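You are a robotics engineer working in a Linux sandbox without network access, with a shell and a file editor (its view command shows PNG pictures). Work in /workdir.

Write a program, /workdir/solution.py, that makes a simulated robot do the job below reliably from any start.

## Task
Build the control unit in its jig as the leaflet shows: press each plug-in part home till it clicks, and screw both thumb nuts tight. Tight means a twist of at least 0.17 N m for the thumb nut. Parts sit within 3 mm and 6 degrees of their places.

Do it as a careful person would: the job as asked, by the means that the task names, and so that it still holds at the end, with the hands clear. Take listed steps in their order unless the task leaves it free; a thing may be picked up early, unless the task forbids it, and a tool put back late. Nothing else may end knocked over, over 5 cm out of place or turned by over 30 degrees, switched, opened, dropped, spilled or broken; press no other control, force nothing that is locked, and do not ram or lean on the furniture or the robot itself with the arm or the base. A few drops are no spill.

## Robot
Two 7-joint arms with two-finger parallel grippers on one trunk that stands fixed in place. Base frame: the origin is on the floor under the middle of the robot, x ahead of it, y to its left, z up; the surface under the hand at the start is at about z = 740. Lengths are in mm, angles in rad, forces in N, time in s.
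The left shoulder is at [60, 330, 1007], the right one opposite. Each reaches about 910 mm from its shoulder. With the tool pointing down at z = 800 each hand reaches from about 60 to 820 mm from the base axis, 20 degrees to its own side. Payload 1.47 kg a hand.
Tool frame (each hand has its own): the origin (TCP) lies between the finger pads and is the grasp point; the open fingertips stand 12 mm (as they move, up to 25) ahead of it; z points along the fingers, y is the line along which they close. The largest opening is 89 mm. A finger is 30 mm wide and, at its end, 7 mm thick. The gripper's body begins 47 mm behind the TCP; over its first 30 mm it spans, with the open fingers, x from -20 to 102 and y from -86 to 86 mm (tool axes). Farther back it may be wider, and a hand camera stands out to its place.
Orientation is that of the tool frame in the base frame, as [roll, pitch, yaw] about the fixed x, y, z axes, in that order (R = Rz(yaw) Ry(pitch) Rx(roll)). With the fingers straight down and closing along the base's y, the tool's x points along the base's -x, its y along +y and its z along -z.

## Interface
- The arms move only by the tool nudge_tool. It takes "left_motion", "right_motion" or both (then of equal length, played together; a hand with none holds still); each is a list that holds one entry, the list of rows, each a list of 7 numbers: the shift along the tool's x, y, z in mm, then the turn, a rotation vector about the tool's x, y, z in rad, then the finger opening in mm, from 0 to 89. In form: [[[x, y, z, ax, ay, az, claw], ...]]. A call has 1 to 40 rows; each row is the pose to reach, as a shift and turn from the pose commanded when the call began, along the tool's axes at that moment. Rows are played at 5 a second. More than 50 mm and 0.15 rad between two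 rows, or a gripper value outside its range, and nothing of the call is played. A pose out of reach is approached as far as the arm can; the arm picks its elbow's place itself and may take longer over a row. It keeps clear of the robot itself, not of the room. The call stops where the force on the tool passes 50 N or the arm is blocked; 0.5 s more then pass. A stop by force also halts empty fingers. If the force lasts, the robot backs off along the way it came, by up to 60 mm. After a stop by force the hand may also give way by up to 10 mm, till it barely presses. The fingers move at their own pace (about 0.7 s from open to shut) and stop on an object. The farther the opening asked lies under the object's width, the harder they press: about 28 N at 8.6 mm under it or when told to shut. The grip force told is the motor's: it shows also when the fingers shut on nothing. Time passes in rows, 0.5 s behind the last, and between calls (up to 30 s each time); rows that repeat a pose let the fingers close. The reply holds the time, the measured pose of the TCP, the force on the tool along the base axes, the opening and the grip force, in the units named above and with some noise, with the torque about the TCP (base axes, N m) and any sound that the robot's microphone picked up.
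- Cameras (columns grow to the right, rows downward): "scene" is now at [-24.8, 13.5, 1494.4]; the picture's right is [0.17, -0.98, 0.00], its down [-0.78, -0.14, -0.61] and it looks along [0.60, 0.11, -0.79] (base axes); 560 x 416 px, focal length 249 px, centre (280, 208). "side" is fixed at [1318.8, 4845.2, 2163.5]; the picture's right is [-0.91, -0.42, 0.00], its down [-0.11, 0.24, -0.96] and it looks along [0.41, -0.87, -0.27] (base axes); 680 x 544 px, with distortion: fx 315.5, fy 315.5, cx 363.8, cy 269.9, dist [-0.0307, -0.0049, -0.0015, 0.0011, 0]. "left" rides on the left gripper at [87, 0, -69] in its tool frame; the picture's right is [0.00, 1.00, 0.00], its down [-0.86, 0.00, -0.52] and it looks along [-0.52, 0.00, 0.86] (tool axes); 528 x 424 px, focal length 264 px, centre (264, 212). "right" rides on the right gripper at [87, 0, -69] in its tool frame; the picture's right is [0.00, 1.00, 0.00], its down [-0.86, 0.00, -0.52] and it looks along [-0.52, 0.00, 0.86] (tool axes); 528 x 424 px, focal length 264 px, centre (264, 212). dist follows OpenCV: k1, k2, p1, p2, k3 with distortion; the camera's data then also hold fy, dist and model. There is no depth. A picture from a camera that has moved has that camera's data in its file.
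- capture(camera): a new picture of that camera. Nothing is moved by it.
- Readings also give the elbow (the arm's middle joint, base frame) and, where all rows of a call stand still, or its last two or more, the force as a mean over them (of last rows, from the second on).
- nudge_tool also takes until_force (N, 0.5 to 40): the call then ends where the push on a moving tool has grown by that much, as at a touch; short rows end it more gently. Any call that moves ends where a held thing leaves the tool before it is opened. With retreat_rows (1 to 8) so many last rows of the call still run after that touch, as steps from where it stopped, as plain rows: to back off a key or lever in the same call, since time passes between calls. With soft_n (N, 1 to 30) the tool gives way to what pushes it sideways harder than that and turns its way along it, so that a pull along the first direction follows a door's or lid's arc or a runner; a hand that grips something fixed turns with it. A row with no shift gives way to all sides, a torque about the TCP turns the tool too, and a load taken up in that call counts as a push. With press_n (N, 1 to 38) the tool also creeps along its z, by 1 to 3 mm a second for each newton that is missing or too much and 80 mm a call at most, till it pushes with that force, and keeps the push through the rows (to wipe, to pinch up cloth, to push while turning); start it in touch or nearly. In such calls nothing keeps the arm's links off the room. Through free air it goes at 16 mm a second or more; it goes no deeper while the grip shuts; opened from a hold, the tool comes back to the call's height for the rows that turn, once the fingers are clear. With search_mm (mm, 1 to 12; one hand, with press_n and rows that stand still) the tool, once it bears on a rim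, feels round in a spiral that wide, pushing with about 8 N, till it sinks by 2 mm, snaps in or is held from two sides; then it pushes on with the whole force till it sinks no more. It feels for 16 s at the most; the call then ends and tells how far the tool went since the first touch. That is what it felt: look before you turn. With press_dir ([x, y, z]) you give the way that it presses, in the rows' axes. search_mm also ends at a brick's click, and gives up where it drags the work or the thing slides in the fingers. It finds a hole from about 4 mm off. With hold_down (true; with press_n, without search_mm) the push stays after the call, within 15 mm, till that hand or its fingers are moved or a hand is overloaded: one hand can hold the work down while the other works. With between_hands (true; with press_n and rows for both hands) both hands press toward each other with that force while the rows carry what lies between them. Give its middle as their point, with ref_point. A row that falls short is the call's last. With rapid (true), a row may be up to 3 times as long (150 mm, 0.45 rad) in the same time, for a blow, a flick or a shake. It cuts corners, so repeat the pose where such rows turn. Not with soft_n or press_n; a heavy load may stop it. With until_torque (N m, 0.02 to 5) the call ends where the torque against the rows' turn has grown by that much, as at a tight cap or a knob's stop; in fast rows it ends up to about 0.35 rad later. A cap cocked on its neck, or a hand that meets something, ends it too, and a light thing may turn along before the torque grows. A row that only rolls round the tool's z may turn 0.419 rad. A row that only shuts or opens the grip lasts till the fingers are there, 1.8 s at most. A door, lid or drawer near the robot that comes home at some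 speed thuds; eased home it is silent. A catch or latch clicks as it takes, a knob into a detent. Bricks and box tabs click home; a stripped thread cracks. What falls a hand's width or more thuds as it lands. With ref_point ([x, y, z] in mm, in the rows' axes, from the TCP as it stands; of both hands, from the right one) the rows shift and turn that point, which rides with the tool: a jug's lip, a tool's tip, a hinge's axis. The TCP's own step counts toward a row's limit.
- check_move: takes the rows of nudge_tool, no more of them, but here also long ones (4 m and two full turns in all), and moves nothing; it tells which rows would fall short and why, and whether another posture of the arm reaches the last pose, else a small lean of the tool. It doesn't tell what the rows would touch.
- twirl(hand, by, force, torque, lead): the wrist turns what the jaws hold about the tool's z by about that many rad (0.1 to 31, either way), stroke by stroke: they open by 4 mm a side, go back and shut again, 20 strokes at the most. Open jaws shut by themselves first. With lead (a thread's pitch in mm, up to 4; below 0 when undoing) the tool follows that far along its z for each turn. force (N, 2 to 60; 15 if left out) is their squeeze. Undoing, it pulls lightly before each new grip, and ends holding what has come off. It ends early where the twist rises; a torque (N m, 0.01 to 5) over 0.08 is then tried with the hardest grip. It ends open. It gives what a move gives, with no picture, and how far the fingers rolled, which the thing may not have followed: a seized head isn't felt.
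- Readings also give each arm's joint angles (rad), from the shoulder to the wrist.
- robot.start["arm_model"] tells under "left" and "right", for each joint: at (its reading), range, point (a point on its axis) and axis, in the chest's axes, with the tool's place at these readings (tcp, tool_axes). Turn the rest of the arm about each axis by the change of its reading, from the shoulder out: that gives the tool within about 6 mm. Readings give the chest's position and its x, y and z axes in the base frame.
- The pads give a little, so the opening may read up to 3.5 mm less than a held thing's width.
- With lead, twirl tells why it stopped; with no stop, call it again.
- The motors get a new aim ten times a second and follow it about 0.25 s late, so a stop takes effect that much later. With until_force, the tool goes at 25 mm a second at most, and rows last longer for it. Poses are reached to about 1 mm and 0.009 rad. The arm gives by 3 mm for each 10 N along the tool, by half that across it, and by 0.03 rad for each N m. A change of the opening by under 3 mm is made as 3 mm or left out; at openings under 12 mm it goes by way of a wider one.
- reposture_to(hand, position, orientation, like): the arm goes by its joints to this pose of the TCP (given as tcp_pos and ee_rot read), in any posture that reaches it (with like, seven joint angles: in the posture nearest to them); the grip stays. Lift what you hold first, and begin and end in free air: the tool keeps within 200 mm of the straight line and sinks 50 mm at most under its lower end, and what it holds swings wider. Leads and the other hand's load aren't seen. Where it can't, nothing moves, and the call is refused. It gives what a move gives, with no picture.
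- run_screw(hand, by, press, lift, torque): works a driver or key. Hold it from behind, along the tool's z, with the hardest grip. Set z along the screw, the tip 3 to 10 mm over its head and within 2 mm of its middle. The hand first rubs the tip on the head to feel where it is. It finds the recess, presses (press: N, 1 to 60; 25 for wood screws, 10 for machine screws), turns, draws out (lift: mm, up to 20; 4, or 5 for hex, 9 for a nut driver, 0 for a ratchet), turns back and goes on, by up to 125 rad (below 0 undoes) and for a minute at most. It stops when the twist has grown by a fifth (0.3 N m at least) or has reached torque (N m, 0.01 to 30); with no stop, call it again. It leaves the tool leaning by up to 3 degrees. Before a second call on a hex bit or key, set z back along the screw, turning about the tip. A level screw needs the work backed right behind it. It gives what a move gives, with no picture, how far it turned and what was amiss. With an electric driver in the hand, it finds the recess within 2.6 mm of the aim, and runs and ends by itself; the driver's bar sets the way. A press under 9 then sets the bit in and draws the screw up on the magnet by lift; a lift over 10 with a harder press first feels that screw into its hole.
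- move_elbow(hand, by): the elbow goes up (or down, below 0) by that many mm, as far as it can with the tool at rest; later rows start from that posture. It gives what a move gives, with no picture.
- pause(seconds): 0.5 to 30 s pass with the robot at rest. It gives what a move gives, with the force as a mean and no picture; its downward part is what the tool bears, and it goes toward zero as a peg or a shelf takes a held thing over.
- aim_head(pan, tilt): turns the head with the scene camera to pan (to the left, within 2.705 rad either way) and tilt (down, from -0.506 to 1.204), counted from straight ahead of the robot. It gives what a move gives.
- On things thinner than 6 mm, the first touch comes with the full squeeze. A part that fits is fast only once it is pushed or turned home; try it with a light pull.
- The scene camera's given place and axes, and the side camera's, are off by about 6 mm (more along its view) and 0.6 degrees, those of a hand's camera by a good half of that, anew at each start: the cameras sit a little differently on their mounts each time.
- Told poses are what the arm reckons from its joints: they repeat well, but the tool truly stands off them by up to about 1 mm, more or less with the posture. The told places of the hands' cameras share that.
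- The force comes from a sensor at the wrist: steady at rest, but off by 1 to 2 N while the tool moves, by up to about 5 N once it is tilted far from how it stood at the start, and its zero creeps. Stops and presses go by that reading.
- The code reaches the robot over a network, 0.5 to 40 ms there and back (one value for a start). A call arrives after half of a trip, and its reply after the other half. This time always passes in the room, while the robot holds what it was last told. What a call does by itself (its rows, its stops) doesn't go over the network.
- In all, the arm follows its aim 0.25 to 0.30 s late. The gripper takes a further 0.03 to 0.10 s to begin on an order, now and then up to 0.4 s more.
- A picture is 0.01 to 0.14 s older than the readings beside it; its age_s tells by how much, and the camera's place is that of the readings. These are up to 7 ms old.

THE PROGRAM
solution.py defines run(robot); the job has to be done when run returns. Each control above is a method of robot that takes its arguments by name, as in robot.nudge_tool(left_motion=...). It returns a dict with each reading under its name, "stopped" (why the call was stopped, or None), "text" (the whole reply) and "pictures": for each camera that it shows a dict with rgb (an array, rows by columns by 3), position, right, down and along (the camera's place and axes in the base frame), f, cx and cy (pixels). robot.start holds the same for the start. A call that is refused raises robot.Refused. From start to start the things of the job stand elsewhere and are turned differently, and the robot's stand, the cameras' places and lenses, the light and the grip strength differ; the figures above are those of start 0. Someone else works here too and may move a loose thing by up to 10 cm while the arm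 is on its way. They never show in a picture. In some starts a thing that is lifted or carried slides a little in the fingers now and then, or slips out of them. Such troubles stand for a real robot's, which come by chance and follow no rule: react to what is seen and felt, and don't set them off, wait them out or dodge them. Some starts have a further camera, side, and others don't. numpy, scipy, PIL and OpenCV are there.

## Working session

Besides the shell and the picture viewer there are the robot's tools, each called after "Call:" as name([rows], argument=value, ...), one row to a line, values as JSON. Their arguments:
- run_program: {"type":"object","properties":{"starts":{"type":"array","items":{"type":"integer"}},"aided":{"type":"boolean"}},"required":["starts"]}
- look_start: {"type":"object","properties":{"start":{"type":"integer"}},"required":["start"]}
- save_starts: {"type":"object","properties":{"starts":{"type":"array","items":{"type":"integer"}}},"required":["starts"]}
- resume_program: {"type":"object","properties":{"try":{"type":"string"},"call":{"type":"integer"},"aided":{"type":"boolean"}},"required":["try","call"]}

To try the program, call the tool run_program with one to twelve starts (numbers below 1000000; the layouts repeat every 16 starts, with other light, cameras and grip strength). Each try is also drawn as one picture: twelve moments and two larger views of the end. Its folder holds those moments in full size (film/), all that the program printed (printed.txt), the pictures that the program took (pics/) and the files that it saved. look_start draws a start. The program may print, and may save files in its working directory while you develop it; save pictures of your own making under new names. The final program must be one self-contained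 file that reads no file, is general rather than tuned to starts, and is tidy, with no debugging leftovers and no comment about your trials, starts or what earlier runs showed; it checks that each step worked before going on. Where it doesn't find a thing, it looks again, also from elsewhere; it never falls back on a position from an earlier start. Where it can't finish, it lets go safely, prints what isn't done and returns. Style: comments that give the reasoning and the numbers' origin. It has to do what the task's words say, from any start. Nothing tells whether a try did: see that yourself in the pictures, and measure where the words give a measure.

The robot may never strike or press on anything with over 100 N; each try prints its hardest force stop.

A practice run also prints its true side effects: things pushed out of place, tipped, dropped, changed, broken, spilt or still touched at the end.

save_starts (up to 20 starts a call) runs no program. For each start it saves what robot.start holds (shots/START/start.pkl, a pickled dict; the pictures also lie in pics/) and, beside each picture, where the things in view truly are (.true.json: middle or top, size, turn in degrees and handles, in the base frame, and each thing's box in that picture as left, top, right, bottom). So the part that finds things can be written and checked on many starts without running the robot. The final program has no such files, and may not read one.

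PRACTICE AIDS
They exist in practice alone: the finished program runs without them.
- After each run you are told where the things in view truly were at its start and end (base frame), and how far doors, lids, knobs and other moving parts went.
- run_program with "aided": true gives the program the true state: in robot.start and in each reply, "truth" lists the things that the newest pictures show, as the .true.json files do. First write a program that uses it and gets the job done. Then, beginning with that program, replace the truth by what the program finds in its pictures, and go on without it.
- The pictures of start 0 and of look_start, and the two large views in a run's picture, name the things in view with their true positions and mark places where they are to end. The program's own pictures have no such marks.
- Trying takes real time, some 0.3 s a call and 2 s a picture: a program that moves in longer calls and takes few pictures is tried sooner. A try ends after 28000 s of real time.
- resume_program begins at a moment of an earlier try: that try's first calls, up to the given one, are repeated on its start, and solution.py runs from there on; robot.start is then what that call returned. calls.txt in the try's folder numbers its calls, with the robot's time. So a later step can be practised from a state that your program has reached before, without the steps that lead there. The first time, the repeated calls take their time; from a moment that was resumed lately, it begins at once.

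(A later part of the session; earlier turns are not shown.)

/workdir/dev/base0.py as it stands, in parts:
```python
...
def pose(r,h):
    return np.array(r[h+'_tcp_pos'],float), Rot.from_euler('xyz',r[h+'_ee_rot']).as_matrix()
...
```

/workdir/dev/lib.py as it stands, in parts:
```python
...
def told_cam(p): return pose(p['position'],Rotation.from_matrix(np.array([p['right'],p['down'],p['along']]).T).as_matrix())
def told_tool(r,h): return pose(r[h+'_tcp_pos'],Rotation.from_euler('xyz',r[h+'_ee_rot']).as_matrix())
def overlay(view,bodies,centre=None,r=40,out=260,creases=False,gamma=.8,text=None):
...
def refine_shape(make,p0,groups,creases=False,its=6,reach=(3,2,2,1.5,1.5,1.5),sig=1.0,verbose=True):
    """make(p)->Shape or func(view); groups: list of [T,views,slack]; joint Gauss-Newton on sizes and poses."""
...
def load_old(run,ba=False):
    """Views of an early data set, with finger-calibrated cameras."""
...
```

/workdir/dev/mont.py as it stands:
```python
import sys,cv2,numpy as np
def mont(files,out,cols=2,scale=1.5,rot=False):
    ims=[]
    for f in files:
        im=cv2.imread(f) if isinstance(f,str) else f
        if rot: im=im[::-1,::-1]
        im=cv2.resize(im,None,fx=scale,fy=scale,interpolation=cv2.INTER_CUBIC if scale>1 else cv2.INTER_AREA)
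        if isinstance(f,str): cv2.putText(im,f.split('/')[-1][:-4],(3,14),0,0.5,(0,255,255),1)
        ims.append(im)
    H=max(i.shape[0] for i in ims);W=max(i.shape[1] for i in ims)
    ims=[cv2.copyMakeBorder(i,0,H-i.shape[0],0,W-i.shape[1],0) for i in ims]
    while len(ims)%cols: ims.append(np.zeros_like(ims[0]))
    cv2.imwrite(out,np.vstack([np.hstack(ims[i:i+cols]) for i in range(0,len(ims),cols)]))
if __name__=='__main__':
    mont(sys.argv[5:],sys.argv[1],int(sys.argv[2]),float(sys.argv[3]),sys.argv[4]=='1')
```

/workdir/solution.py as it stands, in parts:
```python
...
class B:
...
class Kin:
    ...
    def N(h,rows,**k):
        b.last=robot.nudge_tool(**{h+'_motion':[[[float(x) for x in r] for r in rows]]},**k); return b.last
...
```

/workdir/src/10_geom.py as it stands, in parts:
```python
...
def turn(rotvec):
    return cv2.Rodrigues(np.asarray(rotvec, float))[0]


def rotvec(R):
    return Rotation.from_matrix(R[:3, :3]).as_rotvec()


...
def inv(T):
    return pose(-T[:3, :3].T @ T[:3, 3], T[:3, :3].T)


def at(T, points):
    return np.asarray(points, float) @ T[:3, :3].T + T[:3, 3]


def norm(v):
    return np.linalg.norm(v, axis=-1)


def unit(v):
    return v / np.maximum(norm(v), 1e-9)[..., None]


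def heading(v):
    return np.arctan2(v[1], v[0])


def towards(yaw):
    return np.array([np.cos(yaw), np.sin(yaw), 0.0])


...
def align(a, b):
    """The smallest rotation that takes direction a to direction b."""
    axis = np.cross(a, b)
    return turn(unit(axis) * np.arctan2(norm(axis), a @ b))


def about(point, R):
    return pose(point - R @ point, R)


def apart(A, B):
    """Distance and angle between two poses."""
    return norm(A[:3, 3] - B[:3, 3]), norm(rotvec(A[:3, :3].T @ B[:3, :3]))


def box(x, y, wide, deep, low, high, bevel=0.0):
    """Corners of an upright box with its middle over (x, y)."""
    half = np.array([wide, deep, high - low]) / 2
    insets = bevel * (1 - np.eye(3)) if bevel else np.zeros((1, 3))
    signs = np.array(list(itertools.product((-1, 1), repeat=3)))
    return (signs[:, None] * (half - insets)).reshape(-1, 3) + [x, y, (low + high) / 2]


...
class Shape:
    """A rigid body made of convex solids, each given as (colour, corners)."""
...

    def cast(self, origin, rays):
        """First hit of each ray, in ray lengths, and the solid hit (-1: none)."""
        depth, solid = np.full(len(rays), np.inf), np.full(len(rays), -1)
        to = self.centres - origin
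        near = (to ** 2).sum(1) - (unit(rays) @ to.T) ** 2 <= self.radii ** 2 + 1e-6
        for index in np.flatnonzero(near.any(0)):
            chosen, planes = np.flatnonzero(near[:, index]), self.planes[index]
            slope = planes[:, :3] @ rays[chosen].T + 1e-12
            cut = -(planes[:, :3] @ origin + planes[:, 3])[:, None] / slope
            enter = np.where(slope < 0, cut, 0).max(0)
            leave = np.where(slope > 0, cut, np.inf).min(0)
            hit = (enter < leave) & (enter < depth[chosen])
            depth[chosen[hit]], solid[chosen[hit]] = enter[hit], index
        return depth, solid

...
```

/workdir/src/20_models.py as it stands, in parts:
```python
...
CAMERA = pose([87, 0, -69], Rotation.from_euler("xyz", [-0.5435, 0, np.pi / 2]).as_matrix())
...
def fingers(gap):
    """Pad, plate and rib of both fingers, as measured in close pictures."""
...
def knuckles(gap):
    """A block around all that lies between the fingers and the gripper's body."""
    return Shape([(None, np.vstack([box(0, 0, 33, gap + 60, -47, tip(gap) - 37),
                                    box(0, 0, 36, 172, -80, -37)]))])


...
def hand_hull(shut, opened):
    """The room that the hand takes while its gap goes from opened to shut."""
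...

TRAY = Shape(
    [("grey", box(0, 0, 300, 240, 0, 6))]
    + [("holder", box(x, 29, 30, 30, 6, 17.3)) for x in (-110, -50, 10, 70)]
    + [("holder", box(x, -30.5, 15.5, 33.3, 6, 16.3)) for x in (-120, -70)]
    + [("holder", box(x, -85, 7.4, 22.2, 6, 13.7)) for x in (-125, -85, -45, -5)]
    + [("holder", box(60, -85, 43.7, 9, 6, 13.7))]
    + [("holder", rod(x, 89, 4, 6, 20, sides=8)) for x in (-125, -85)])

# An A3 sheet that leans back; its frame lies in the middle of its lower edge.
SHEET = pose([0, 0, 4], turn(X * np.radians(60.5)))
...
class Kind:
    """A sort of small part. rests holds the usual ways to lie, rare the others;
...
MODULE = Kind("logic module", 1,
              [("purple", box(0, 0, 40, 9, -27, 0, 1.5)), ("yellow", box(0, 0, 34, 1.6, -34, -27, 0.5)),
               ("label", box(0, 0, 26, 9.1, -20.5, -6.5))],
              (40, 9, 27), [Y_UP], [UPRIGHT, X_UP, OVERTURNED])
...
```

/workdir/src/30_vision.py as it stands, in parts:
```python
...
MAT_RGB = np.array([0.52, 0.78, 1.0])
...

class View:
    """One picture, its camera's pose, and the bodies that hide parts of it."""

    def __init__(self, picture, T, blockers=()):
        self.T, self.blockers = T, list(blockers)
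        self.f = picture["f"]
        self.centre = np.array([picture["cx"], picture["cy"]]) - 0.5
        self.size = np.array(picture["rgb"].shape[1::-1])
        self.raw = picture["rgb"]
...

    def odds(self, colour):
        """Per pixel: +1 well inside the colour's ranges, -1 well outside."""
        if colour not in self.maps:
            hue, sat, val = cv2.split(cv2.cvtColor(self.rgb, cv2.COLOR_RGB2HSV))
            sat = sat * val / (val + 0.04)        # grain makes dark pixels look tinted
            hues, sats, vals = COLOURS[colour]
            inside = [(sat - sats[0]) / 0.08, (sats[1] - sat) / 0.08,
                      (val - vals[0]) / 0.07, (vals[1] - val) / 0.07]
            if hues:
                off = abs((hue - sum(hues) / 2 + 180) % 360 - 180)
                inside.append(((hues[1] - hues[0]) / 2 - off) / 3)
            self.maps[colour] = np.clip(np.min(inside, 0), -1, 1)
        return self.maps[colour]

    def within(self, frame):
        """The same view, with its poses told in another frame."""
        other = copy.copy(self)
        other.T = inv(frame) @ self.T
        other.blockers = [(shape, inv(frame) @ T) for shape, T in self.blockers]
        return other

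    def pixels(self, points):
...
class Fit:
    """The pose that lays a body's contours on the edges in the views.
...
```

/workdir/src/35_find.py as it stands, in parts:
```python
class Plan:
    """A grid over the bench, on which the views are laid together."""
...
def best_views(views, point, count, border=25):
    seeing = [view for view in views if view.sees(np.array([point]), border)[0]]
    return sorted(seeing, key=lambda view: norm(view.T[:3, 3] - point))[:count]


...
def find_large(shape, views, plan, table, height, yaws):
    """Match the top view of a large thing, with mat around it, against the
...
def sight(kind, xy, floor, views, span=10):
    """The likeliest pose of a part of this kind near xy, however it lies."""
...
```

```bash
cd /workdir; cat > /tmp/a.py <<'E'
import sys; sys.path.insert(0,'/workdir/dev')
from lib import *
def mk(p): return [("purple", box(0, 0, p['w'], p['t'], -p['h'], 0, p['b'])), ("yellow", box(0, 0, p['ew'], 1.6, -p['H'], -p['h'], 0.5)),("label", box(0, 0, p['lw'], p['t']+.1, -p['l0'], -p['l1']))]
p=dict(w=40,t=9,h=27,b=1.2,ew=34,H=34,lw=30,l0=21,l1=6)
K=Kind('logic module',1,mk(p),(40,9,27),[Y_UP])
G=[];TG=[]
for s in (16,17,18):
    D,V=load_old(f'004_start{s}',True)
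    t=[t for t in D['things'] if t['name']=='logic module'][0]
    C=[v for v in V if v.tag=='close logic module']
    C=best_views([v for v in V if v.hand==C[0].hand],np.array(t['centre']),6)
    S=sight(K,np.array(t['centre']),t['foot_top_z'][0],C); print(t['centre'],S.middle,S.support,S.colour)
    G.append([S.T,C,LOOSE_SLACK])
    W=[v for v in V if v.tag=='survey']
    F=find_large(TRAY,W,Plan((250,-480),(950,850),4),740,6,np.radians([-90])); print(F.T[:3,3],F.support)
    TG.append([F.T,best_views([v for v in V if v.hand=='right'],F.T[:3,3],10),[5,5,3,.01,.01,.05]])
p=refine_shape(mk,p,G)
def mt(p): return [("grey", box((p['a']+p['b'])/2, (p['c']+p['d'])/2, p['b']-p['a'], p['d']-p['c'], 0, 6))]+list(zip(TRAY.colours,TRAY.corners))[1:]
q=refine_shape(mt,dict(a=-150,b=110,c=-120,d=120),TG,True,reach=(8,6,4,2,1.5,1.5),sig=5)
ims=[overlay(v,[(Shape(mk(p)),T)],at(T,[0,0,-17]),40,240) for T,C,_ in G for v in C[:2]]
mont(ims,'v/a.png',6,1); a=cv2.imread('v/a.png')
mont([overlay(C[4],[(Shape(mt(q)),T)],None,out=480) for T,C,_ in TG],'v/a.png',3,1); cv2.imwrite('v/a.png',np.vstack([a,cv2.imread('v/a.png')]))
E
python /tmp/a.py
```

```text
[402.0, 28.0, 744.0] [400.84  28.64 743.17] 0.2956882030259008 0.40038481607962273
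[548.3  -19.51 737.47] 0.32127951941511285
[467.0, 0.0, 749.0] [466.3    1.36 747.34] 0.2740826339006525 0.22629094317676576
[599.55 -68.33 737.63] 0.27377402378115223
[595.0, 35.0, 749.0] [595.43  34.63 749.73] 0.2719464953148388 0.21572608819312922
[498.79 -88.58 737.73] 0.19047682947171696
w=39.36 t=9.08? h=26.88 b=1.57 ew=33.95? H=33.61 lw=29.12 l0=19.25 l1=4.69 | support [0.41 0.39 0.39]
a=-149.74 b=109.59 c=-118.43 d=120.19 | support [0.35 0.35 0.16]
```

View /workdir/v/a.png

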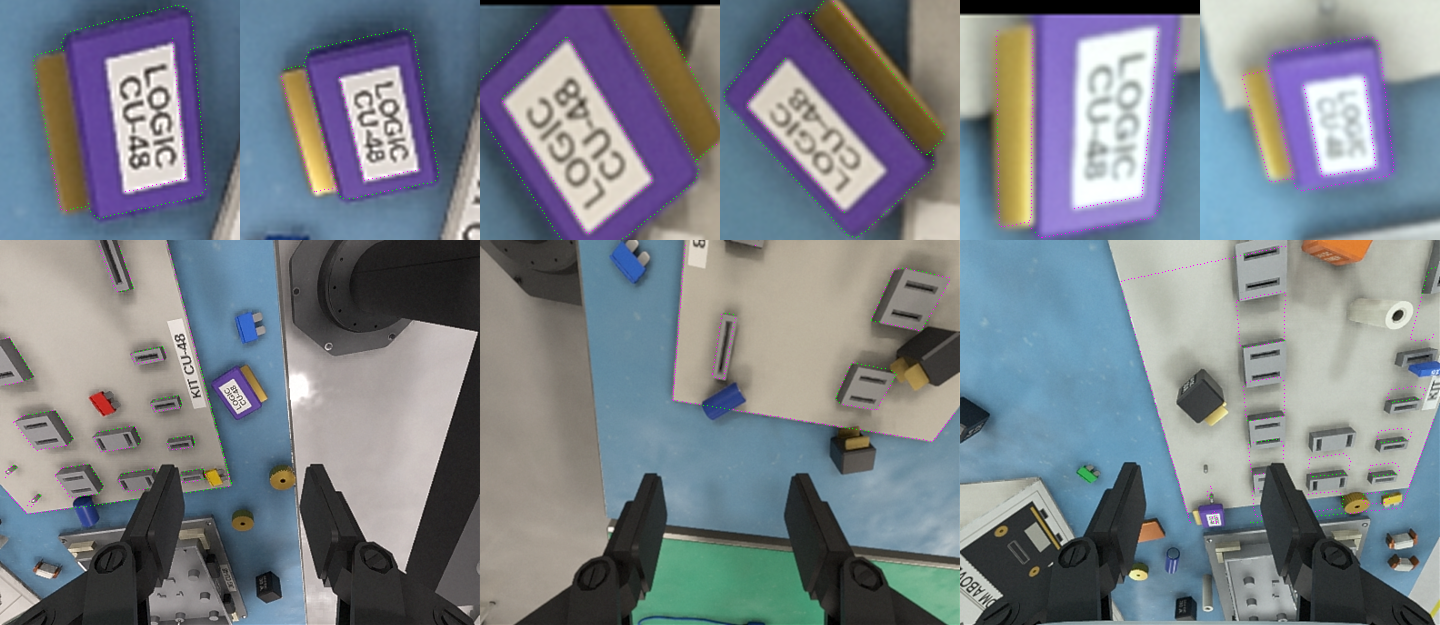

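```bash
cd /workdir; python - <<'E'
import re
p='src/20_models.py'; s=open(p).read()
a=s.index('TRAY = Shape('); b=s.index('# An A3 sheet')
s=s[:a]+'''TRAY = Shape(
    [("grey", box(0, 0, 260, 240, 0, 6))]
    + [("holder", box(x, 29, 30, 30, 6, 17.3)) for x in (-90, -30, 30, 90)]
    + [("holder", box(x, -30.5, 15.5, 33.3, 6, 16.3)) for x in (-100, -50)]
    + [("holder", box(x, -85, 7.4, 22.2, 6, 13.7)) for x in (-105, -65, -25, 15)]
    + [("holder", box(80, -85, 43.7, 9, 6, 13.7))]
    + [("holder", rod(x, 89, 4, 6, 20, sides=8)) for x in (-105, -65)])

'''+s[b:]
s=s.replace('("label", box(0, 0, 26, 9.1, -20.5, -6.5))','("label", box(0, 0, 29.3, 9.1, -19.3, -4.7))').replace('box(0, 0, 40, 9, -27, 0, 1.5)','box(0, 0, 39.6, 9, -27, 0, 1.5)').replace('1.6, -34, -27, 0.5','1.6, -33.8, -27, 0.5')
open(p,'w').write(s)
E
cat > /tmp/a.py <<'E'
import sys; sys.path.insert(0,'/workdir/dev')
from lib import *
def down(yaw):
    c,s=np.cos(yaw),np.sin(yaw)
    return np.array([[c,s,0],[s,-c,0],[0,0,-1.]]).T
def look_pose(t,dist,yaw,off):
    R=down(yaw)@Rotation.from_euler('y',np.radians(22.2)-off).as_matrix()
    eye=np.array(t,float)+dist*np.array([np.cos(yaw)*np.sin(off),np.sin(yaw)*np.sin(off),np.cos(off)])
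    return pose(eye-R@[87,0,-69],R)
D=pickle.load(open('runs/004_start17/data.pkl','rb'))
L=((450,-270,90),(450,-60,90),(660,-60,90),(680,-270,90),(560,-200,0),(680,-220,-90),(680,-20,-90),(450,-20,-90),(450,-220,-90),(470,560,90),(700,560,90),(660,300,90),(660,100,90),(450,100,90),(450,300,90),(540,240,0),(450,220,-90),(650,260,-90),(700,540,-90),(480,520,-90))
for e,(x,y,a) in zip([e for e in D['pics'] if e['tag']=='survey'],L):
    T=look_pose([x,y,740],280,np.radians(a),np.radians(12)); M=told_tool(e['read'],e['cam']); C=told_cam(e['pic'])@inv(CAMERA)
    print(e['cam'],x,y,a,M[:3,3]-T[:3,3],rotvec(M@inv(T))*1e3,'cam',C[:3,3]-M[:3,3],rotvec(C@inv(M))*1e3)
print(D['start'].keys()); print(D['start']['arm_model']['left']); print(D['start']['pictures']['left'].keys(), D['start']['pictures']['left']['right'])
E
python /tmp/a.py
```

```text
Traceback (most recent call last):
  File "/tmp/a.py", line 13, in <module>
    T=look_pose([x,y,740],280,np.radians(a),np.radians(12)); M=told_tool(e['read'],e['cam']); C=told_cam(e['pic'])@inv(CAMERA)
                                                               ~~~~~~~~~^^^^^^^^^^^^^^^^^^^^
  File "/workdir/dev/lib.py", line 8, in told_tool
    def told_tool(r,h): return pose(r[h+'_tcp_pos'],Rotation.from_euler('xyz',r[h+'_ee_rot']).as_matrix())
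                                    ~^^^^^^^^^^^^^^
KeyError: 'right_tcp_pos'
```

```bash
cd /workdir; grep -n "260, 240\|29.3, 9.1" src/20_models.py; python - <<'E'
import pickle
S=pickle.load(open('shots/1/start.pkl','rb'))
print(S.keys()); print(S['arm_model']['left']); p=S['pictures']['left']; print({k:v for k,v in p.items() if k!='rgb'})
E
```

```text
83:    [("grey", box(0, 0, 260, 240, 0, 6))]
144:               ("label", box(0, 0, 29.3, 9.1, -19.3, -4.7))],
dict_keys(['stopped', 'text', 'time_s', 'left_tcp_pos', 'left_ee_rot', 'left_contact_force', 'left_torque', 'left_finger_gap', 'left_grasp_force', 'left_joint angles', 'left_elbow', 'right_tcp_pos', 'right_ee_rot', 'right_contact_force', 'right_torque', 'right_finger_gap', 'right_grasp_force', 'right_joint angles', 'right_elbow', 'chest position', 'chest axes', 'head pan, tilt', 'pictures', 'arm_model'])
{'at': [1.15384, -0.33929, -0.77824, 1.96367, -0.23928, 1.42733, -2.6988], 'range': [[-3.05433, 3.05433], [-2.02458, 2.05949], [-3.05433, 3.05433], [-0.05236, 3.15905], [-3.05433, 3.05433], [-1.65806, 3.10669], [-3.05433, 3.05433]], 'point': [[60.0, 330.0, 0.0], [60.0, 330.0, 0.0], [20.5, 419.2, 276.3], [68.5, 401.9, 288.7], [392.8, 269.6, 314.6], [392.8, 269.6, 314.6], [461.6, 237.3, 217.7]], 'axis': [[0.0, 0.0, -1.0], [0.9143, 0.4049, 0.0], [0.1348, -0.3043, -0.943], [0.3832, 0.8936, -0.2336], [-0.8958, 0.4212, 0.1421], [0.4257, 0.9049, 0.001], [-0.0012, -0.0005, 1.0]], 'slides': [False, False, False, False, False, False, False], 'tcp': [461.8, 237.4, 67.9], 'tool_axes': [[-1.0, -0.0032, -0.0012], [-0.0032, 1.0, 0.0005], [0.0012, 0.0005, -1.0]]}
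{'position': array([ 374.8,  237.4, 1144.6]), 'right': array([-3.2e-03,  1.0e+00,  2.0e-04]), 'down': array([0.8546, 0.0026, 0.5192]), 'along': array([ 0.5192,  0.0018, -0.8546]), 'f': 264.5, 'cx': 264.0, 'cy': 212.0, 'age_s': 0.024}
```

```bash
cd /workdir; python - <<'E'
p='src/10_geom.py'; s=open(p).read()
s=s.replace('''def box(x, y,''','''def between(A, B, share):
    """The pose that lies this share of the straight way from A to B."""
    step = inv(A) @ B
    return A @ pose(step[:3, 3] * share, turn(rotvec(step) * share))


def frame(x, z):
    """The rotation with this z axis whose x axis lies nearest to x."""
    y = unit(np.cross(z, x))
    return np.c_[np.cross(y, unit(z)), y, unit(z)]


def down(yaw, pitch=0.0):
    """A tool that points down, its camera toward yaw, its fingers pitched that way."""
    return frame(towards(yaw), -Z) @ turn(pitch * Y)


def box(x, y,''',1)
s=s.replace('''    def cast(self, origin, rays):''','''    @functools.cached_property
    def skin(self):
        """Points all over the surface, too close for a finger to pass between."""
        points = []
        for corners in self.corners:
            spacing = np.clip(np.ptp(corners, axis=0).max() / 50, 2.5, 8)
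            for triangle in corners[ConvexHull(corners).simplices]:
                count = int(norm(triangle - np.roll(triangle, 1, 0)).max() / spacing) + 1
                i, k = np.tril_indices(count + 1)
                points.append(np.c_[count - i, i - k, k] / count @ triangle)
                cells = np.round(points[-1] / spacing * 1.5)
                points[-1] = points[-1][np.unique(cells, axis=0, return_index=True)[1]]
        return np.unique(np.vstack(points + [self.points]).round(2), axis=0)

    def cast(self, origin, rays):''',1)
open(p,'w').write(s)
p='src/30_vision.py'; s=open(p).read()
a=s.index('class View:'); b=s.index('    def odds(self, colour):')
s=s[:a]+'''def balance(views):
    """The gains that give the blue mat its standard colour in these views."""
    few = np.vstack([cv2.blur(view.raw, (3, 3))[::4, ::4] for view in views]).astype(np.float32)
    hue, sat, val = cv2.split(cv2.cvtColor(few, cv2.COLOR_RGB2HSV))
    mat = few[(abs(hue - 205) < 20) & (sat > 0.25) & (sat < 0.8) & (val > 50)]
    return MAT_RGB / np.median(mat[mat[:, 2] >= np.percentile(mat[:, 2], 30)], 0)


class View:
    """One picture, its camera's pose, and the bodies that hide parts of it."""

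    def __init__(self, picture, T, blockers=(), gain=np.full(3, 1 / 160)):
        self.picture, self.T, self.blockers, self.gain = picture, T, list(blockers), gain
        self.raw, self.f = picture["rgb"], picture["f"]
        self.centre = np.array([picture["cx"], picture["cy"]]) - 0.5
        self.size = np.array(self.raw.shape[1::-1])
        self.maps = {}

    @property
    def rgb(self):
        if "rgb" not in self.maps:
            self.maps["rgb"] = cv2.GaussianBlur((self.raw * self.gain).astype(np.float32), (0, 0), 0.6)
        return self.maps["rgb"]

'''+s[b:]
s=s.replace('''    def within(self, frame):
        """The same view, with its poses told in another frame."""
        other = copy.copy(self)
        other.T = inv(frame) @ self.T
        other.blockers = [(shape, inv(frame) @ T) for shape, T in self.blockers]
        return other
''','''    def moved(self, motion):
        """The same view, carried along with all that it shows."""
        other = copy.copy(self)
        other.T = motion @ self.T
        other.blockers = [(shape, motion @ T) for shape, T in self.blockers]
        return other

    def behind(self, bodies):
        """The same view, with more bodies that hide parts of it."""
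        other = copy.copy(self)
        other.blockers = self.blockers + list(bodies)
        return other
''')
open(p,'w').write(s)
E
cat > src/50_arm.py <<'E'


# ---------------------------------------------------------------------------
# Moving an arm.
# ---------------------------------------------------------------------------
class Trouble(Exception):
    """A step did not work out. It may be worth another try."""


class Chain:
    """An arm's joints, from the model that the robot gives of it."""

    def __init__(self, model, chest):
        self.zero = np.array(model["at"])
        self.points = at(chest, model["point"])
        self.axes = unit(np.array(model["axis"]) @ chest[:3, :3].T)
        x, _, z = np.array(model["tool_axes"])
        self.tool = chest @ pose(model["tcp"], frame(x, z))
        self.shoulder = self.points[0]
        # Leave room for small moves, and keep the elbow bent: it is straight at 2.74.
        self.low, self.high = np.transpose(model["range"]) + [[0.12], [-0.12]]
        self.high[3] = 2.38

    def forward(self, joints):
        T, axes, points = np.eye(4), [], []
        for axis, point, angle in zip(self.axes, self.points, joints - self.zero):
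            axes.append(T[:3, :3] @ axis)
            points.append(at(T, point))
            T = T @ about(point, turn(axis * angle))
        return T @ self.tool, np.array(axes), np.array(points)

    def refine(self, T, joints):
        """Damped Newton steps from these joints to the pose; None if it isn't reached.
        The upper arm rolls only where nothing else helps, so the elbow stays up."""
        ease = np.array([1, 1, 0.15, 1, 1, 1, 1.0])
        for _ in range(40):
            now, axes, points = self.forward(joints)
            error = np.r_[(T[:3, 3] - now[:3, 3]) / 300, rotvec(T @ inv(now))]
            if abs(error).max() < 3e-4:
                return joints
            slopes = np.c_[np.cross(axes, now[:3, 3] - points) / 300, axes].T
            free = ease
            for _ in range(2):
                eased = slopes * free
                step = free * (eased.T @ np.linalg.solve(eased @ eased.T + 1e-4 * np.eye(6), error))
                free = ease * np.where(step > 0, joints < self.high, joints > self.low)
            joints = np.clip(joints + step / max(1, 2 * abs(step).max()), self.low, self.high)
        return None

    def solve(self, T):
        """Joints for this pose with the arm in an upright plane, or None."""
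        if norm(at(T, [0, 0, -247]) - self.shoulder) > 720:      # wrist beyond the links' lengths
            return None
        joints = np.array([heading(T[:3, 3] - self.shoulder) * self.axes[0, 2], 0, 0, 1.2, 0, 1.2, 0])
        now, axes, _ = self.forward(joints)
        roll = rotvec(align(T[:3, 2], now[:3, 2]) @ T[:3, :3] @ now[:3, :3].T) @ axes[6]
        for last in [roll] + [roll - np.sign(roll) * 2 * np.pi] * int(abs(roll) > 2):
            found = self.refine(T, np.clip([*joints[:6], last], self.low, self.high))
            if found is not None and abs(found[2]) < 0.9:
                return found
        return None


class Arm:
    """One arm with its gripper and camera. All poses are in the base frame."""

    def __init__(self, robot, name, readings, bench):
        self.robot, self.name, self.readings, self.bench = robot, name, readings, bench
        chest = pose(readings["chest position"], np.transpose(readings["chest axes"]))
        self.chain = Chain(readings["arm_model"][name], chest)
        self.side = np.sign(self.chain.shoulder[1])
        self.other, self.parked = None, False
        self.mount, self.gain = CAMERA, np.full(3, 1 / 160)
        # The tool's pose as told with a picture is the steadier one; fix leads to it.
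        self.fix = np.zeros(3)
        self.aim, self.claw = self.told, 89.0     # what was last commanded
        self.load, self.grip = None, None         # the shape held, and its pose in the tool frame

    def reading(self, what):
        return np.array(self.readings[f"{self.name}_{what}"], float)

    @property
    def told(self):
        R = Rotation.from_euler("xyz", self.reading("ee_rot")).as_matrix()
        return pose(self.reading("tcp_pos"), R)

    @property
    def tool(self):
        return pose(self.fix) @ self.told

    @property
    def goal(self):
        return pose(self.fix) @ self.aim

    @property
    def gap(self):
        return max(0.0, float(self.reading("finger_gap")))

    def reaches(self, T):
        return self.chain.solve(T) is not None

    def call(self, control, **arguments):
        try:
            reply = getattr(self.robot, control)(**arguments)
        except self.robot.Refused as refusal:
            raise Trouble(f"{control} was refused: {refusal}") from None
        self.readings.update(reply)
        return reply

    def bodies(self):
        return [(fingers(self.gap), self.tool), (knuckles(self.gap), self.tool)]

    def look(self):
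        picture = self.call("capture", camera=self.name)["pictures"][self.name]
        camera = pose(picture["position"], frame(picture["right"], picture["along"]))
        tool = camera @ inv(CAMERA)
        self.fix = tool[:3, 3] - self.told[:3, 3]
        return View(picture, tool @ self.mount, [(shape, tool) for shape, _ in self.bodies()], self.gain)

    def calibrate(self, views):
        """Find how the camera sits on its mount from where it sees its own fingers,
        and its colour cast from the mat. Returns the views, corrected."""
        self.gain = balance(views)
        own = [view.moved(self.mount @ inv(view.T)) for view in views]
        # The fingers say little about the camera's pitch, so that stays as told.
        fit = Fit([view.blockers[0][0] for view in own], np.eye(4), own,
                  (9, 9, 9, 0.005, 1e-5, 0.005), (14, 10, 6, 4, 2, 1.5))
        change = inv(self.mount) @ inv(fit.T) @ self.mount
        self.mount = self.mount @ change
        return [View(view.picture, view.T @ change, view.blockers, self.gain) for view in views]

    def play(self, poses, claw=None, **options):
        """Send the tool through these poses, one row each."""
        self.claw = self.claw if claw is None else float(np.clip(claw, 0, 89))
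        steps = [inv(self.goal) @ T for T in poses]
        rows = [np.r_[step[:3, 3], rotvec(step), self.claw].tolist() for step in steps]
        reply = self.call("nudge_tool", **{f"{self.name}_motion": [rows]}, **options)
        self.aim, self.parked = self.aim @ steps[-1], False
        # After a stop or a press, rows count from about where the tool has got to.
        strayed = np.greater(apart(self.aim, self.told), (1.5, 0.015)).any()
        if reply["stopped"] or "press_n" in options or strayed:
            self.aim = self.told
        return reply

    def way(self, T, speed):
        """Rows for the straight way to T, at 5 rows a second."""
        distance, angle = apart(self.goal, T)
        count = int(max(5 * distance / speed, angle / 0.14)) + 1
        return [between(self.goal, T, (row + 1) / count) for row in range(count)]

    def line(self, T, speed=150, claw=None):
        """A straight move through free air."""
        poses = self.way(T, speed)
        for first in range(0, len(poses), 40):
            self.check(self.play(poses[first:first + 40], claw))

    def feel(self, T, force=6, creep=4):
        """A straight move that ends at a touch. Its last creep mm go at 5 mm/s, so
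        that the arm's lag adds only some 4 N. Returns how far it fell short."""
        distance = apart(self.goal, T)[0]
        left = np.arange(min(creep, int(distance)), -1, -1.0)
        count = min(int((distance - left[0]) / 5) + 1, 40 - len(left))
        left = np.r_[np.linspace(distance, left[0], count + 1)[1:-1], left]
        poses = [between(T, self.goal, share) for share in left / max(distance, 1e-6)]
        stopped = self.play(poses, until_force=force)["stopped"]
        return apart(self.tool, T)[0] if stopped else 0.0

    def back_off(self, distance, speed=60):
        self.line(self.goal @ pose([0, 0, -distance]), speed)

    def jaws(self, claw):
        self.play([self.goal], claw)

    def check(self, reply):
        if reply["stopped"]:
            raise Trouble(f"the {self.name} arm stopped: {reply['stopped']}")

    def clear(self, poses, margin):
        """Whether the hand and its load keep this far from everything at all poses."""
        room = self.bench.room()
        bodies = [(hand_hull(0, 89), np.eye(4))] + [(self.load, self.grip)] * bool(self.load)
        return all(room.clearance(shape, T @ place, margin) >= margin
                   for T in poses for shape, place in bodies)

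    def raised(self, T, height):
        """The pose above T, drawn in toward the shoulder as far as the reach asks."""
        inward = towards(heading(self.chain.shoulder - T[:3, 3]))
        rise = max(0.0, self.bench.table + height - T[2, 3])
        for pull in range(0, 200, 15):
            above = pose(rise * Z + pull * inward) @ T
            if self.reaches(above):
                return above
        return pose(rise * Z) @ T

    def swing(self, T, joints):
        told = pose(-self.fix) @ T
        reply = self.call("reposture_to", hand=self.name, position=told[:3, 3].tolist(),
                          orientation=Rotation.from_matrix(told[:3, :3]).as_euler("xyz").tolist(),
                          like=joints.tolist())
        self.aim, self.parked = self.told if reply["stopped"] else told, False
        self.check(reply)

    def go(self, T, claw=None, alone=True):
        """To any pose in free air: straight if it is near, else up, over and down.
        Nothing on the bench overhangs, so the ways up and down are free."""
        joints, now = self.chain.solve(T), self.reading("joint angles")
        if joints is None:
            raise Trouble(f"{T[:3, 3].round()} is out of the {self.name} arm's reach")
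        if alone:
            self.other.park()
        if abs(joints - now).max() > 0.9 or not self.clear(self.way(T, 75)[:-1], 6):
            for height in (170, 240, 330):        # over the studs ... over the leaflet
                ends = self.raised(self.goal, height), self.raised(T, height)
                first, last = self.chain.refine(ends[0], now), self.chain.refine(ends[1], joints)
                if last is None:
                    continue
                path = np.linspace(now if first is None else first, last, 16)[1:-1]
                if self.clear([self.chain.forward(step)[0] for step in path], 12):
                    break
            else:
                raise Trouble(f"the {self.name} arm has no free way to {T[:3, 3].round()}")
            if apart(self.goal, ends[0])[0] > 3:
                self.line(ends[0])
            self.swing(ends[1], last)
        self.line(T, claw=claw)
        if np.greater(apart(self.tool, T), (1.5, 0.015)).any():
            self.line(T)

    def park(self):
        """Out to its own side, high and near the trunk."""
        if not self.parked:
            self.go(pose([300, self.side * 480, 1000], down(0)), alone=False)
            self.parked = True

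    def viewpoint(self, xy, height):
        """A free pose with the camera over xy, looking nearly straight down."""
        yaw = heading(xy[:2] - self.chain.shoulder[:2])
        for pull, rise in sorted(itertools.product(range(0, 200, 25), (0, 25, 50)), key=sum):
            R = down(yaw, 0.35 + pull / 400)
            eye = [*xy[:2], self.bench.table + height + rise] - pull * towards(yaw)
            T = pose(eye - R @ CAMERA[:3, 3], R)
            if self.reaches(T) and self.clear([T], 15):
                return T
        raise Trouble(f"the {self.name} camera can't get over {np.round(xy[:2])}")

    def look_down(self, xy, height):
        self.go(self.viewpoint(np.asarray(xy, float), height), None if self.load else 80)
        return self.look()
E
cat > src/40_bench.py <<'E'


# ---------------------------------------------------------------------------
# What is known of the bench.
# ---------------------------------------------------------------------------
class Room:
    """The table and the bodies on it, as something to keep clear of."""

    def __init__(self, bodies, table):
        self.table = table
        self.points = np.vstack([np.zeros((0, 3))] + [at(T, shape.skin) for shape, T in bodies])
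        self.points = self.points[np.argsort(self.points[:, 2])]
        self.heights = self.points[:, 2].copy()

    def clearance(self, shape, T, limit):
        corners = at(T, shape.points)
        low, high = corners.min(0) - limit, corners.max(0) + limit
        points = self.points[np.searchsorted(self.heights, low[2]):]
        points = points[((points > low) & (points < high)).all(1)]
        return min(corners[:, 2].min() - self.table, shape.distance(at(inv(T), points), limit))


class Bench:
    def __init__(self):
        self.table = 740.0
        self.large = {}                           # shape: pose
        self.fitted = []                          # (shape, pose) of the small parts in the unit
        self.loose = []                           # sightings of the others

    def bodies(self):
        return [*self.large.items(), *self.fitted]

    def room(self, without=None):
        loose = [(part.kind.shape, part.T) for part in self.loose if part is not without]
        return Room([body for body in self.bodies() if body[0] is not without] + loose, self.table)
E
cat > dev/tail_survey.py <<'E'


import sys, pickle, time
def run(robot):
    sys.stdout=open('log.txt','w',buffering=1); np.set_printoptions(suppress=True,precision=2,linewidth=170); t0=time.time()
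    bench=Bench(); rd=dict(robot.start); L,R=[Arm(robot,n,rd,bench) for n in ('left','right')]; L.other,R.other=R,L
    things={}; out={}
    def note():
        tr=rd['truth']['things'] if isinstance(rd['truth'],dict) else rd['truth']
        for x in tr: things[(x['name'],tuple(np.round(np.array(x['centre'])/6)))]=dict(x,t=rd['time_s'])
    def aimed(eye,target):
        d=unit(np.array(target,float)-eye); Rc=frame(np.cross(Z,d),d); return pose(eye,Rc)@inv(CAMERA)
    try:
        V={}
        for arm,ys in ((R,(-60,-280)),(L,(580,360,140))):
            V[arm.name]=[]
            for i,y in enumerate(ys):
                for x in (420,580,740)[::1-2*(i%2)]:
                    V[arm.name].append(arm.look_down((x,y),290)); note(); print(arm.name,x,y,rd['time_s'],arm.tool[:3,3]-arm.goal[:3,3],arm.fix,arm.reading('joint angles'))
            V[arm.name]=arm.calibrate(V[arm.name])
        views=V['left']+V['right']; plan=Plan((250,-480),(950,850),4)
        F=find_large(JIG,views,plan,740,10,np.radians(np.arange(-120,-59,5))); J=F.T[:3,3]; print('jig',J,F.support)
        V['leaf']=[]
        for eye,tg in (((480,150,1080),(830,150,850)),((J[0]+100,J[1],1040),(J[0]+284,J[1],865))):
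            L.go(aimed(np.array(eye,float),tg)); V['leaf'].append(L.look()); print(L.reading('joint angles'))
        for k in V:
            for v in V[k]: v.maps={}
        out={k:[dict(picture=v.picture,T=v.T,tool=v.blockers[0][1],gain=v.gain,gap=80.0) for v in V[k]] for k in V}
    finally:
        pickle.dump(dict(views=out,things=list(things.values()),mount=(L.mount,R.mount),start=robot.start),open('data.pkl','wb'))
        print('real',time.time()-t0,L.gap,R.gap)
E
cat > dev/build.sh <<'E'
#!/bin/bash
# usage: dev/build.sh [tail]
cd /workdir; cat src/*.py ${1:+dev/tail_$1.py} > solution.py; python -c "import solution"
E
chmod +x dev/build.sh; dev/build.sh survey; cat > /tmp/a.py <<'E'
import sys; sys.path.insert(0,'/workdir/dev')
from lib import *
S=pickle.load(open('shots/1/start.pkl','rb')); b=Bench(); L,R=[Arm(None,n,dict(S),b) for n in ('left','right')]
t0=time.time()
for sh in (JIG,TRAY,LEAFLET,BOARD,COVER,BLACK_RELAY.shape,CAPACITOR.shape): print(len(sh.skin),round(time.time()-t0,2))
for a,ys in ((R,(-60,-280)),(L,(580,360,140))):
    for y in ys:
        for x in (420,740): T=a.viewpoint(np.array([x,y]),290); print(T[:3,3],a.chain.solve(T))
def aimed(eye,target):
    d=unit(np.array(target,float)-eye); Rc=frame(np.cross(Z,d),d); return pose(eye,Rc)@inv(CAMERA)
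for eye,tg in (((480,150,1080),(830,150,850)),((720,170,1040),(904,170,865))):
    T=aimed(np.array(eye,float),tg); print(T[:3],L.chain.solve(T))
t0=time.time()
for yaw in range(0,360,15): print(yaw,L.chain.solve(pose([560,200,780],down(np.radians(yaw)))))
print(time.time()-t0)
E
python /tmp/a.py
```

```text
31581 0.13
17776 0.16
7918 0.17
18018 0.22
14437 0.25
2226 0.27
1493 0.28Traceback (most recent call last):
  File "/tmp/a.py", line 8, in <module>
    for x in (420,740): T=a.viewpoint(np.array([x,y]),290); print(T[:3,3],a.chain.solve(T))
                          ~~~~~~~~~~~^^^^^^^^^^^^^^^^^^^^^
  File "/workdir/src/50_arm.py", line 244, in viewpoint
    raise Trouble(f"the {self.name} camera can't get over {np.round(xy[:2])}")
lib.Trouble: the right camera can't get over [420 -60]
```

```bash
cd /workdir; cat > /tmp/b.py <<'E'
import sys; sys.path.insert(0,'/workdir/dev')
from lib import *
S=pickle.load(open('shots/1/start.pkl','rb')); b=Bench(); L,R=[Arm(None,n,dict(S),b) for n in ('left','right')]
T=pose([400,-60,950],down(.6,.35)); print(T, R.chain.solve(T), R.clear([T],15), R.chain.forward(R.chain.zero)[0], R.told, R.chain.low,R.chain.high)
print(b.room().clearance(hand_hull(0,89),T,15))
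E
python /tmp/b.py
```

```text
[[  0.78   0.56   0.28 400.  ]
 [  0.53  -0.83   0.19 -60.  ]
 [  0.34   0.    -0.94 950.  ]
 [  0.     0.     0.     1.  ]] None True [[  -1.      0.      0.    435.47]
 [   0.      1.     -0.   -155.99]
 [  -0.     -0.     -1.   1019.9 ]
 [   0.      0.      0.      1.  ]] [[  -1.     0.    -0.   435.6]
 [   0.     1.    -0.  -156. ]
 [   0.    -0.    -1.  1020. ]
 [   0.     0.     0.     1. ]] [-2.93 -1.9  -2.93  0.07 -2.93 -1.54 -2.93] [2.93 1.94 2.93 2.38 2.93 2.99 2.93]
15
```

```bash
cd /workdir; cat >> /tmp/b.py <<'E'
c=R.chain
joints = np.array([heading(T[:3, 3] - c.shoulder) * c.axes[0, 2], 0, 0, 1.2, 0, 1.2, 0]); print(joints,c.shoulder,c.axes[0]); print(c.forward(joints)[0]); print(c.refine(T,joints))
f=c.forward
def ff(q): print(q); return f(q)
c.forward=ff; c.solve(T)
E
python /tmp/b.py | tail -52 | head -24
```

```text
 [   0.      0.      0.      1.  ]] [[  -1.     0.    -0.   435.6]
 [   0.     1.    -0.  -156. ]
 [   0.    -0.    -1.  1020. ]
 [   0.     0.     0.     1. ]] [-2.93 -1.9  -2.93  0.07 -2.93 -1.54 -2.93] [2.93 1.94 2.93 2.38 2.93 2.99 2.93]
15
[0.67 0.   0.   1.2  0.   1.2  0.  ] [  59.83 -330.01 1006.9 ] [0. 0. 1.]
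[[   0.58    0.62    0.53  503.51]
 [   0.46   -0.78    0.42   21.98]
 [   0.68   -0.     -0.74 1365.59]
 [   0.      0.      0.      1.  ]]
None
[0.67 0.   0.   1.2  0.   1.2  0.  ]
[0.67 0.   0.   1.2  0.   1.2  0.06]
[ 0.67 -0.23  0.    1.7  -0.01  1.01  0.07]
[ 0.68 -0.42  0.    2.2  -0.02  0.83  0.08]
[ 0.68 -0.44  0.    2.38 -0.04  0.61  0.11]
[ 0.82 -0.27 -0.12  2.38 -0.14  0.77  0.19]
[ 0.99 -0.23 -0.3   2.38 -0.17  0.71  0.21]
[ 1.18 -0.25 -0.48  2.38 -0.23  0.71  0.25]
[ 1.47 -0.29 -0.75  2.38 -0.35  0.73  0.35]
[ 1.97 -0.45 -1.22  2.38 -0.67  0.79  0.58]
[ 2.16 -0.86 -1.32  2.38 -1.17  1.01  0.93]
[ 2.24 -1.36 -1.2   2.38 -1.48  1.47  1.06]
[ 2.45 -1.82 -1.03  2.38 -1.63  1.97  1.02]
```

```bash
cd /workdir; cat > /tmp/b.py <<'E'
import sys; sys.path.insert(0,'/workdir/dev')
from lib import *
S=pickle.load(open('shots/1/start.pkl','rb')); b=Bench(); L,R=[Arm(None,n,dict(S),b) for n in ('left','right')]
for c in (L.chain,R.chain): print([(round(a,1),round(float(norm(c.forward(np.array([0,0,0,a,0,1,0]))[2][5]-c.shoulder)))) for a in np.arange(0,3.2,.2).tolist()])
E
python /tmp/b.py
python - <<'E'
p='/workdir/src/50_arm.py'; s=open(p).read()
s=s.replace("it is straight at 2.74.","it is straight at 0.4.").replace("self.high[3] = 2.38","self.low[3] = 0.76").replace("0, 0, 1.2, 0, 1.2, 0])","0.2, 0, 1.8, 0, 1.2, 0])")
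open(p,'w').write(s)
E
python /tmp/a.py
```

```text
[(0.0, 636), (0.2, 646), (0.4, 649), (0.6, 646), (0.8, 636), (1.0, 620), (1.2, 598), (1.4, 570), (1.6, 536), (1.8, 497), (2.0, 454), (2.2, 405), (2.4, 353), (2.6, 298), (2.8, 240), (3.0, 181)]
[(0.0, 636), (0.2, 646), (0.4, 649), (0.6, 646), (0.8, 636), (1.0, 620), (1.2, 598), (1.4, 570), (1.6, 536), (1.8, 497), (2.0, 454), (2.2, 405), (2.4, 353), (2.6, 298), (2.8, 240), (3.0, 181)]
31581 0.15
17776 0.19
7918 0.2
18018 0.26
14437 0.3
2226 0.31
1493 0.33
[373.54 -94.83 935.35] [ 0.64 -0.45  0.    2.69 -0.    0.55  0.  ]
[686.03 -81.42 935.35] [ 0.38  0.48  0.    1.61 -0.    0.7   0.  ]
[ 362.49 -287.99  935.35] [ 0.14 -0.86  0.    2.93 -0.    0.72  0.  ]
[ 682.09 -284.26  935.35] [ 0.07  0.32  0.    1.85 -0.    0.63  0.  ]
[372.31 546.88 935.35] [-0.61 -0.5  -0.    2.73  0.    0.56 -0.  ]
[685.5  559.96 935.35] [-0.35  0.45 -0.    1.65 -0.    0.69 -0.  ]
[362.14 355.18 935.35] [-0.08 -0.87 -0.    2.94  0.    0.73 -0.  ]
[681.99 357.44 935.35] [-0.04  0.31 -0.    1.86 -0.    0.62 -0.  ]
[368.65 167.1  935.35] [ 0.49 -0.64 -0.    2.82  0.    0.61 -0.  ]
[684.08 155.62 935.35] [ 0.27  0.39 -0.    1.74 -0.    0.66 -0.  ]
[[  -0.9     0.      0.43  588.25]
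 [   0.      1.      0.    150.  ]
 [  -0.43    0.     -0.9  1055.27]] [ 0.38 -0.04  0.    1.98 -0.22  0.79 -2.64]
[[ -0.96   0.     0.26 822.12]
 [  0.     1.     0.   170.  ]
 [ -0.26   0.    -0.96 996.4 ]] None
0 [ 0.25  0.43 -0.    2.05 -0.    0.66  0.25]
15 [ 0.25  0.43 -0.    2.05 -0.    0.66  0.52]
30 [ 0.25  0.43 -0.    2.05 -0.    0.66  0.78]
45 [ 0.25  0.43 -0.    2.05 -0.    0.66  1.04]
60 [ 0.25  0.43 -0.    2.05 -0.    0.66  1.3 ]
75 [ 0.25  0.43 -0.    2.05 -0.    0.66  1.56]
90 [ 0.25  0.43 -0.    2.05 -0.    0.66  1.83]
105 [ 0.25  0.43 -0.    2.05 -0.    0.66  2.09]
120 [ 0.25  0.43 -0.    2.05 -0.    0.66  2.35]
135 [ 0.25  0.43 -0.    2.05 -0.    0.66  2.61]
150 [ 0.25  0.43 -0.    2.05 -0.    0.66  2.87]
165 [ 0.73  0.49 -0.5   2.04  0.36  0.69  2.89]
180 [ 0.25  0.43 -0.    2.05 -0.    0.66 -2.89]
195 [ 0.25  0.43 -0.    2.05 -0.    0.66 -2.63]
210 [ 0.25  0.43 -0.    2.05 -0.    0.66 -2.36]
225 [ 0.25  0.43 -0.    2.05 -0.    0.66 -2.1 ]
240 [ 0.25  0.43 -0.    2.05 -0.    0.66 -1.84]
255 [ 0.25  0.43 -0.    2.05 -0.    0.66 -1.58]
270 [ 0.25  0.43 -0.    2.05 -0.    0.66 -1.32]
285 [ 0.25  0.43 -0.    2.05 -0.    0.66 -1.05]
300 [ 0.25  0.43 -0.    2.05 -0.    0.66 -0.79]
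315 [ 0.25  0.43 -0.    2.05 -0.    0.66 -0.53]
330 [ 0.25  0.43 -0.    2.05 -0.    0.66 -0.27]
345 [ 0.25  0.43 -0.    2.05 -0.    0.66 -0.01]
0.03360462188720703
```

```bash
cd /workdir; sed -i 's/frame(np.cross(Z,d),d)/frame(np.cross(d,Z),d)/' dev/tail_survey.py /tmp/a.py; sed -i 's/((480,150,1080),(830,150,850))/((520,150,1130),(830,150,830))/' dev/tail_survey.py /tmp/a.py;  python /tmp/a.py | sed -n 18,23p; dev/build.sh survey
```

```text
[[   0.22   -0.      0.97  567.8 ]
 [  -0.     -1.      0.    150.  ]
 [   0.97   -0.     -0.22 1029.77]] [ 0.42 -0.18  0.03  2.44 -2.31  0.61  2.53]
[[  0.22  -0.     0.98 768.67]
 [ -0.    -1.     0.   170.  ]
 [  0.98  -0.    -0.22 940.19]] [ 0.3   0.53 -0.03  1.77 -2.64  0.56  2.78]
```

```bash
cd /workdir; python - <<'E'
p='dev/tail_survey.py'; s=open(p).read()
a=s.index("        for eye,tg in"); b=s.index("        for k in V:")
s=s[:a]+'''        for eye in ((640,150,1150),(J[0]+140,J[1],1050)):
            eye=np.array(eye,float); Rt=down(heading(eye-L.chain.shoulder),0.8)
            L.go(pose(eye-Rt@CAMERA[:3,3],Rt)); V['leaf'].append(L.look()); print(L.reading('joint angles'))
'''+s[b:]
open(p,'w').write(s)
E
dev/build.sh survey; cat > /tmp/b.py <<'E'
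import sys; sys.path.insert(0,'/workdir/dev')
from lib import *
S=pickle.load(open('shots/1/start.pkl','rb')); b=Bench(); L,R=[Arm(None,n,dict(S),b) for n in ('left','right')]
for eye in ((640,150,1150),(650,170,1050),(760,300,1050)):
    eye=np.array(eye,float); Rt=down(heading(eye-L.chain.shoulder),0.8); T=pose(eye-Rt@CAMERA[:3,3],Rt); print(T[:3,3],L.chain.solve(T))
E
python /tmp/b.py
```

```text
[ 629.38  153.29 1039.52] [ 0.3  -0.02 -0.    2.24  0.    0.13 -0.  ]
[639.27 172.91 939.52] [ 0.26  0.18  0.    2.32 -0.   -0.16  0.  ]
[748.89 300.48 939.52] [ 0.04  0.42 -0.    1.96 -0.   -0.04  0.  ]
```

Call:
run_program(starts=[32], aided=true)

```text
start 32: the program ran to its end; ended at 42 s after 38 calls; force stops 0; side effects: none; picture: runs/007_start32/film.png
truly, at the start (base frame, mm): copper block middle [724.0, 120.0, 744.0], turned -114.0 degrees; power board middle [527.0, 569.0, 752.0], turned -99.0 degrees; unit cover middle [747.0, 615.0, 769.0], turned -73.0 degrees; white spacer middle [453.0, -157.0, 746.0], turned 174.0 degrees; white spacer middle [738.0, 170.0, 761.0], turned 84.0 degrees; black relay middle [412.0, 326.0, 754.0], turned 117.0 degrees; orange relay middle [703.0, -208.0, 754.0], turned 108.0 degrees; black relay middle [676.0, -38.0, 759.0], turned 0.0 degrees; black relay middle [569.0, -142.0, 758.0], turned -84.0 degrees; yellow fuse middle [442.0, 111.0, 748.0], turned -170.0 degrees; red fuse middle [515.0, 15.0, 748.0], turned -168.0 degrees; green fuse middle [668.0, 286.0, 746.0], turned 0.0 degrees; blue fuse middle [386.0, -21.0, 742.0], turned -173.0 degrees; bus link middle [468.0, -192.0, 746.0], turned 100.0 degrees; bus link middle [711.0, 235.0, 746.0], turned -138.0 degrees; logic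 module middle [402.0, 28.0, 744.0], turned 112.0 degrees
truly, at the end (base frame, mm): copper block middle [724.0, 120.0, 744.0], turned -114.0 degrees; power board middle [527.0, 569.0, 752.0], turned -99.0 degrees; unit cover middle [747.0, 615.0, 769.0], turned -73.0 degrees; white spacer middle [453.0, -157.0, 746.0], turned 174.0 degrees; white spacer middle [738.0, 170.0, 761.0], turned 84.0 degrees; black relay middle [412.0, 326.0, 754.0], turned 117.0 degrees; orange relay middle [703.0, -208.0, 754.0], turned 108.0 degrees; black relay middle [676.0, -38.0, 759.0], turned 0.0 degrees; black relay middle [569.0, -142.0, 758.0], turned -84.0 degrees; green fuse middle [668.0, 286.0, 746.0], turned 0.0 degrees; blue fuse middle [386.0, -21.0, 742.0], turned -173.0 degrees; bus link middle [468.0, -192.0, 746.0], turned 100.0 degrees; bus link middle [711.0, 235.0, 746.0], turned -138.0 degrees; logic module middle [402.0, 28.0, 744.0], turned 112.0 degrees; blue capacitor middle [590.0, 128.0, 755.0], turned -12.0 degrees; thumb nut middle [377.0, 124.0, 747.0], turned 126.0 degrees
```

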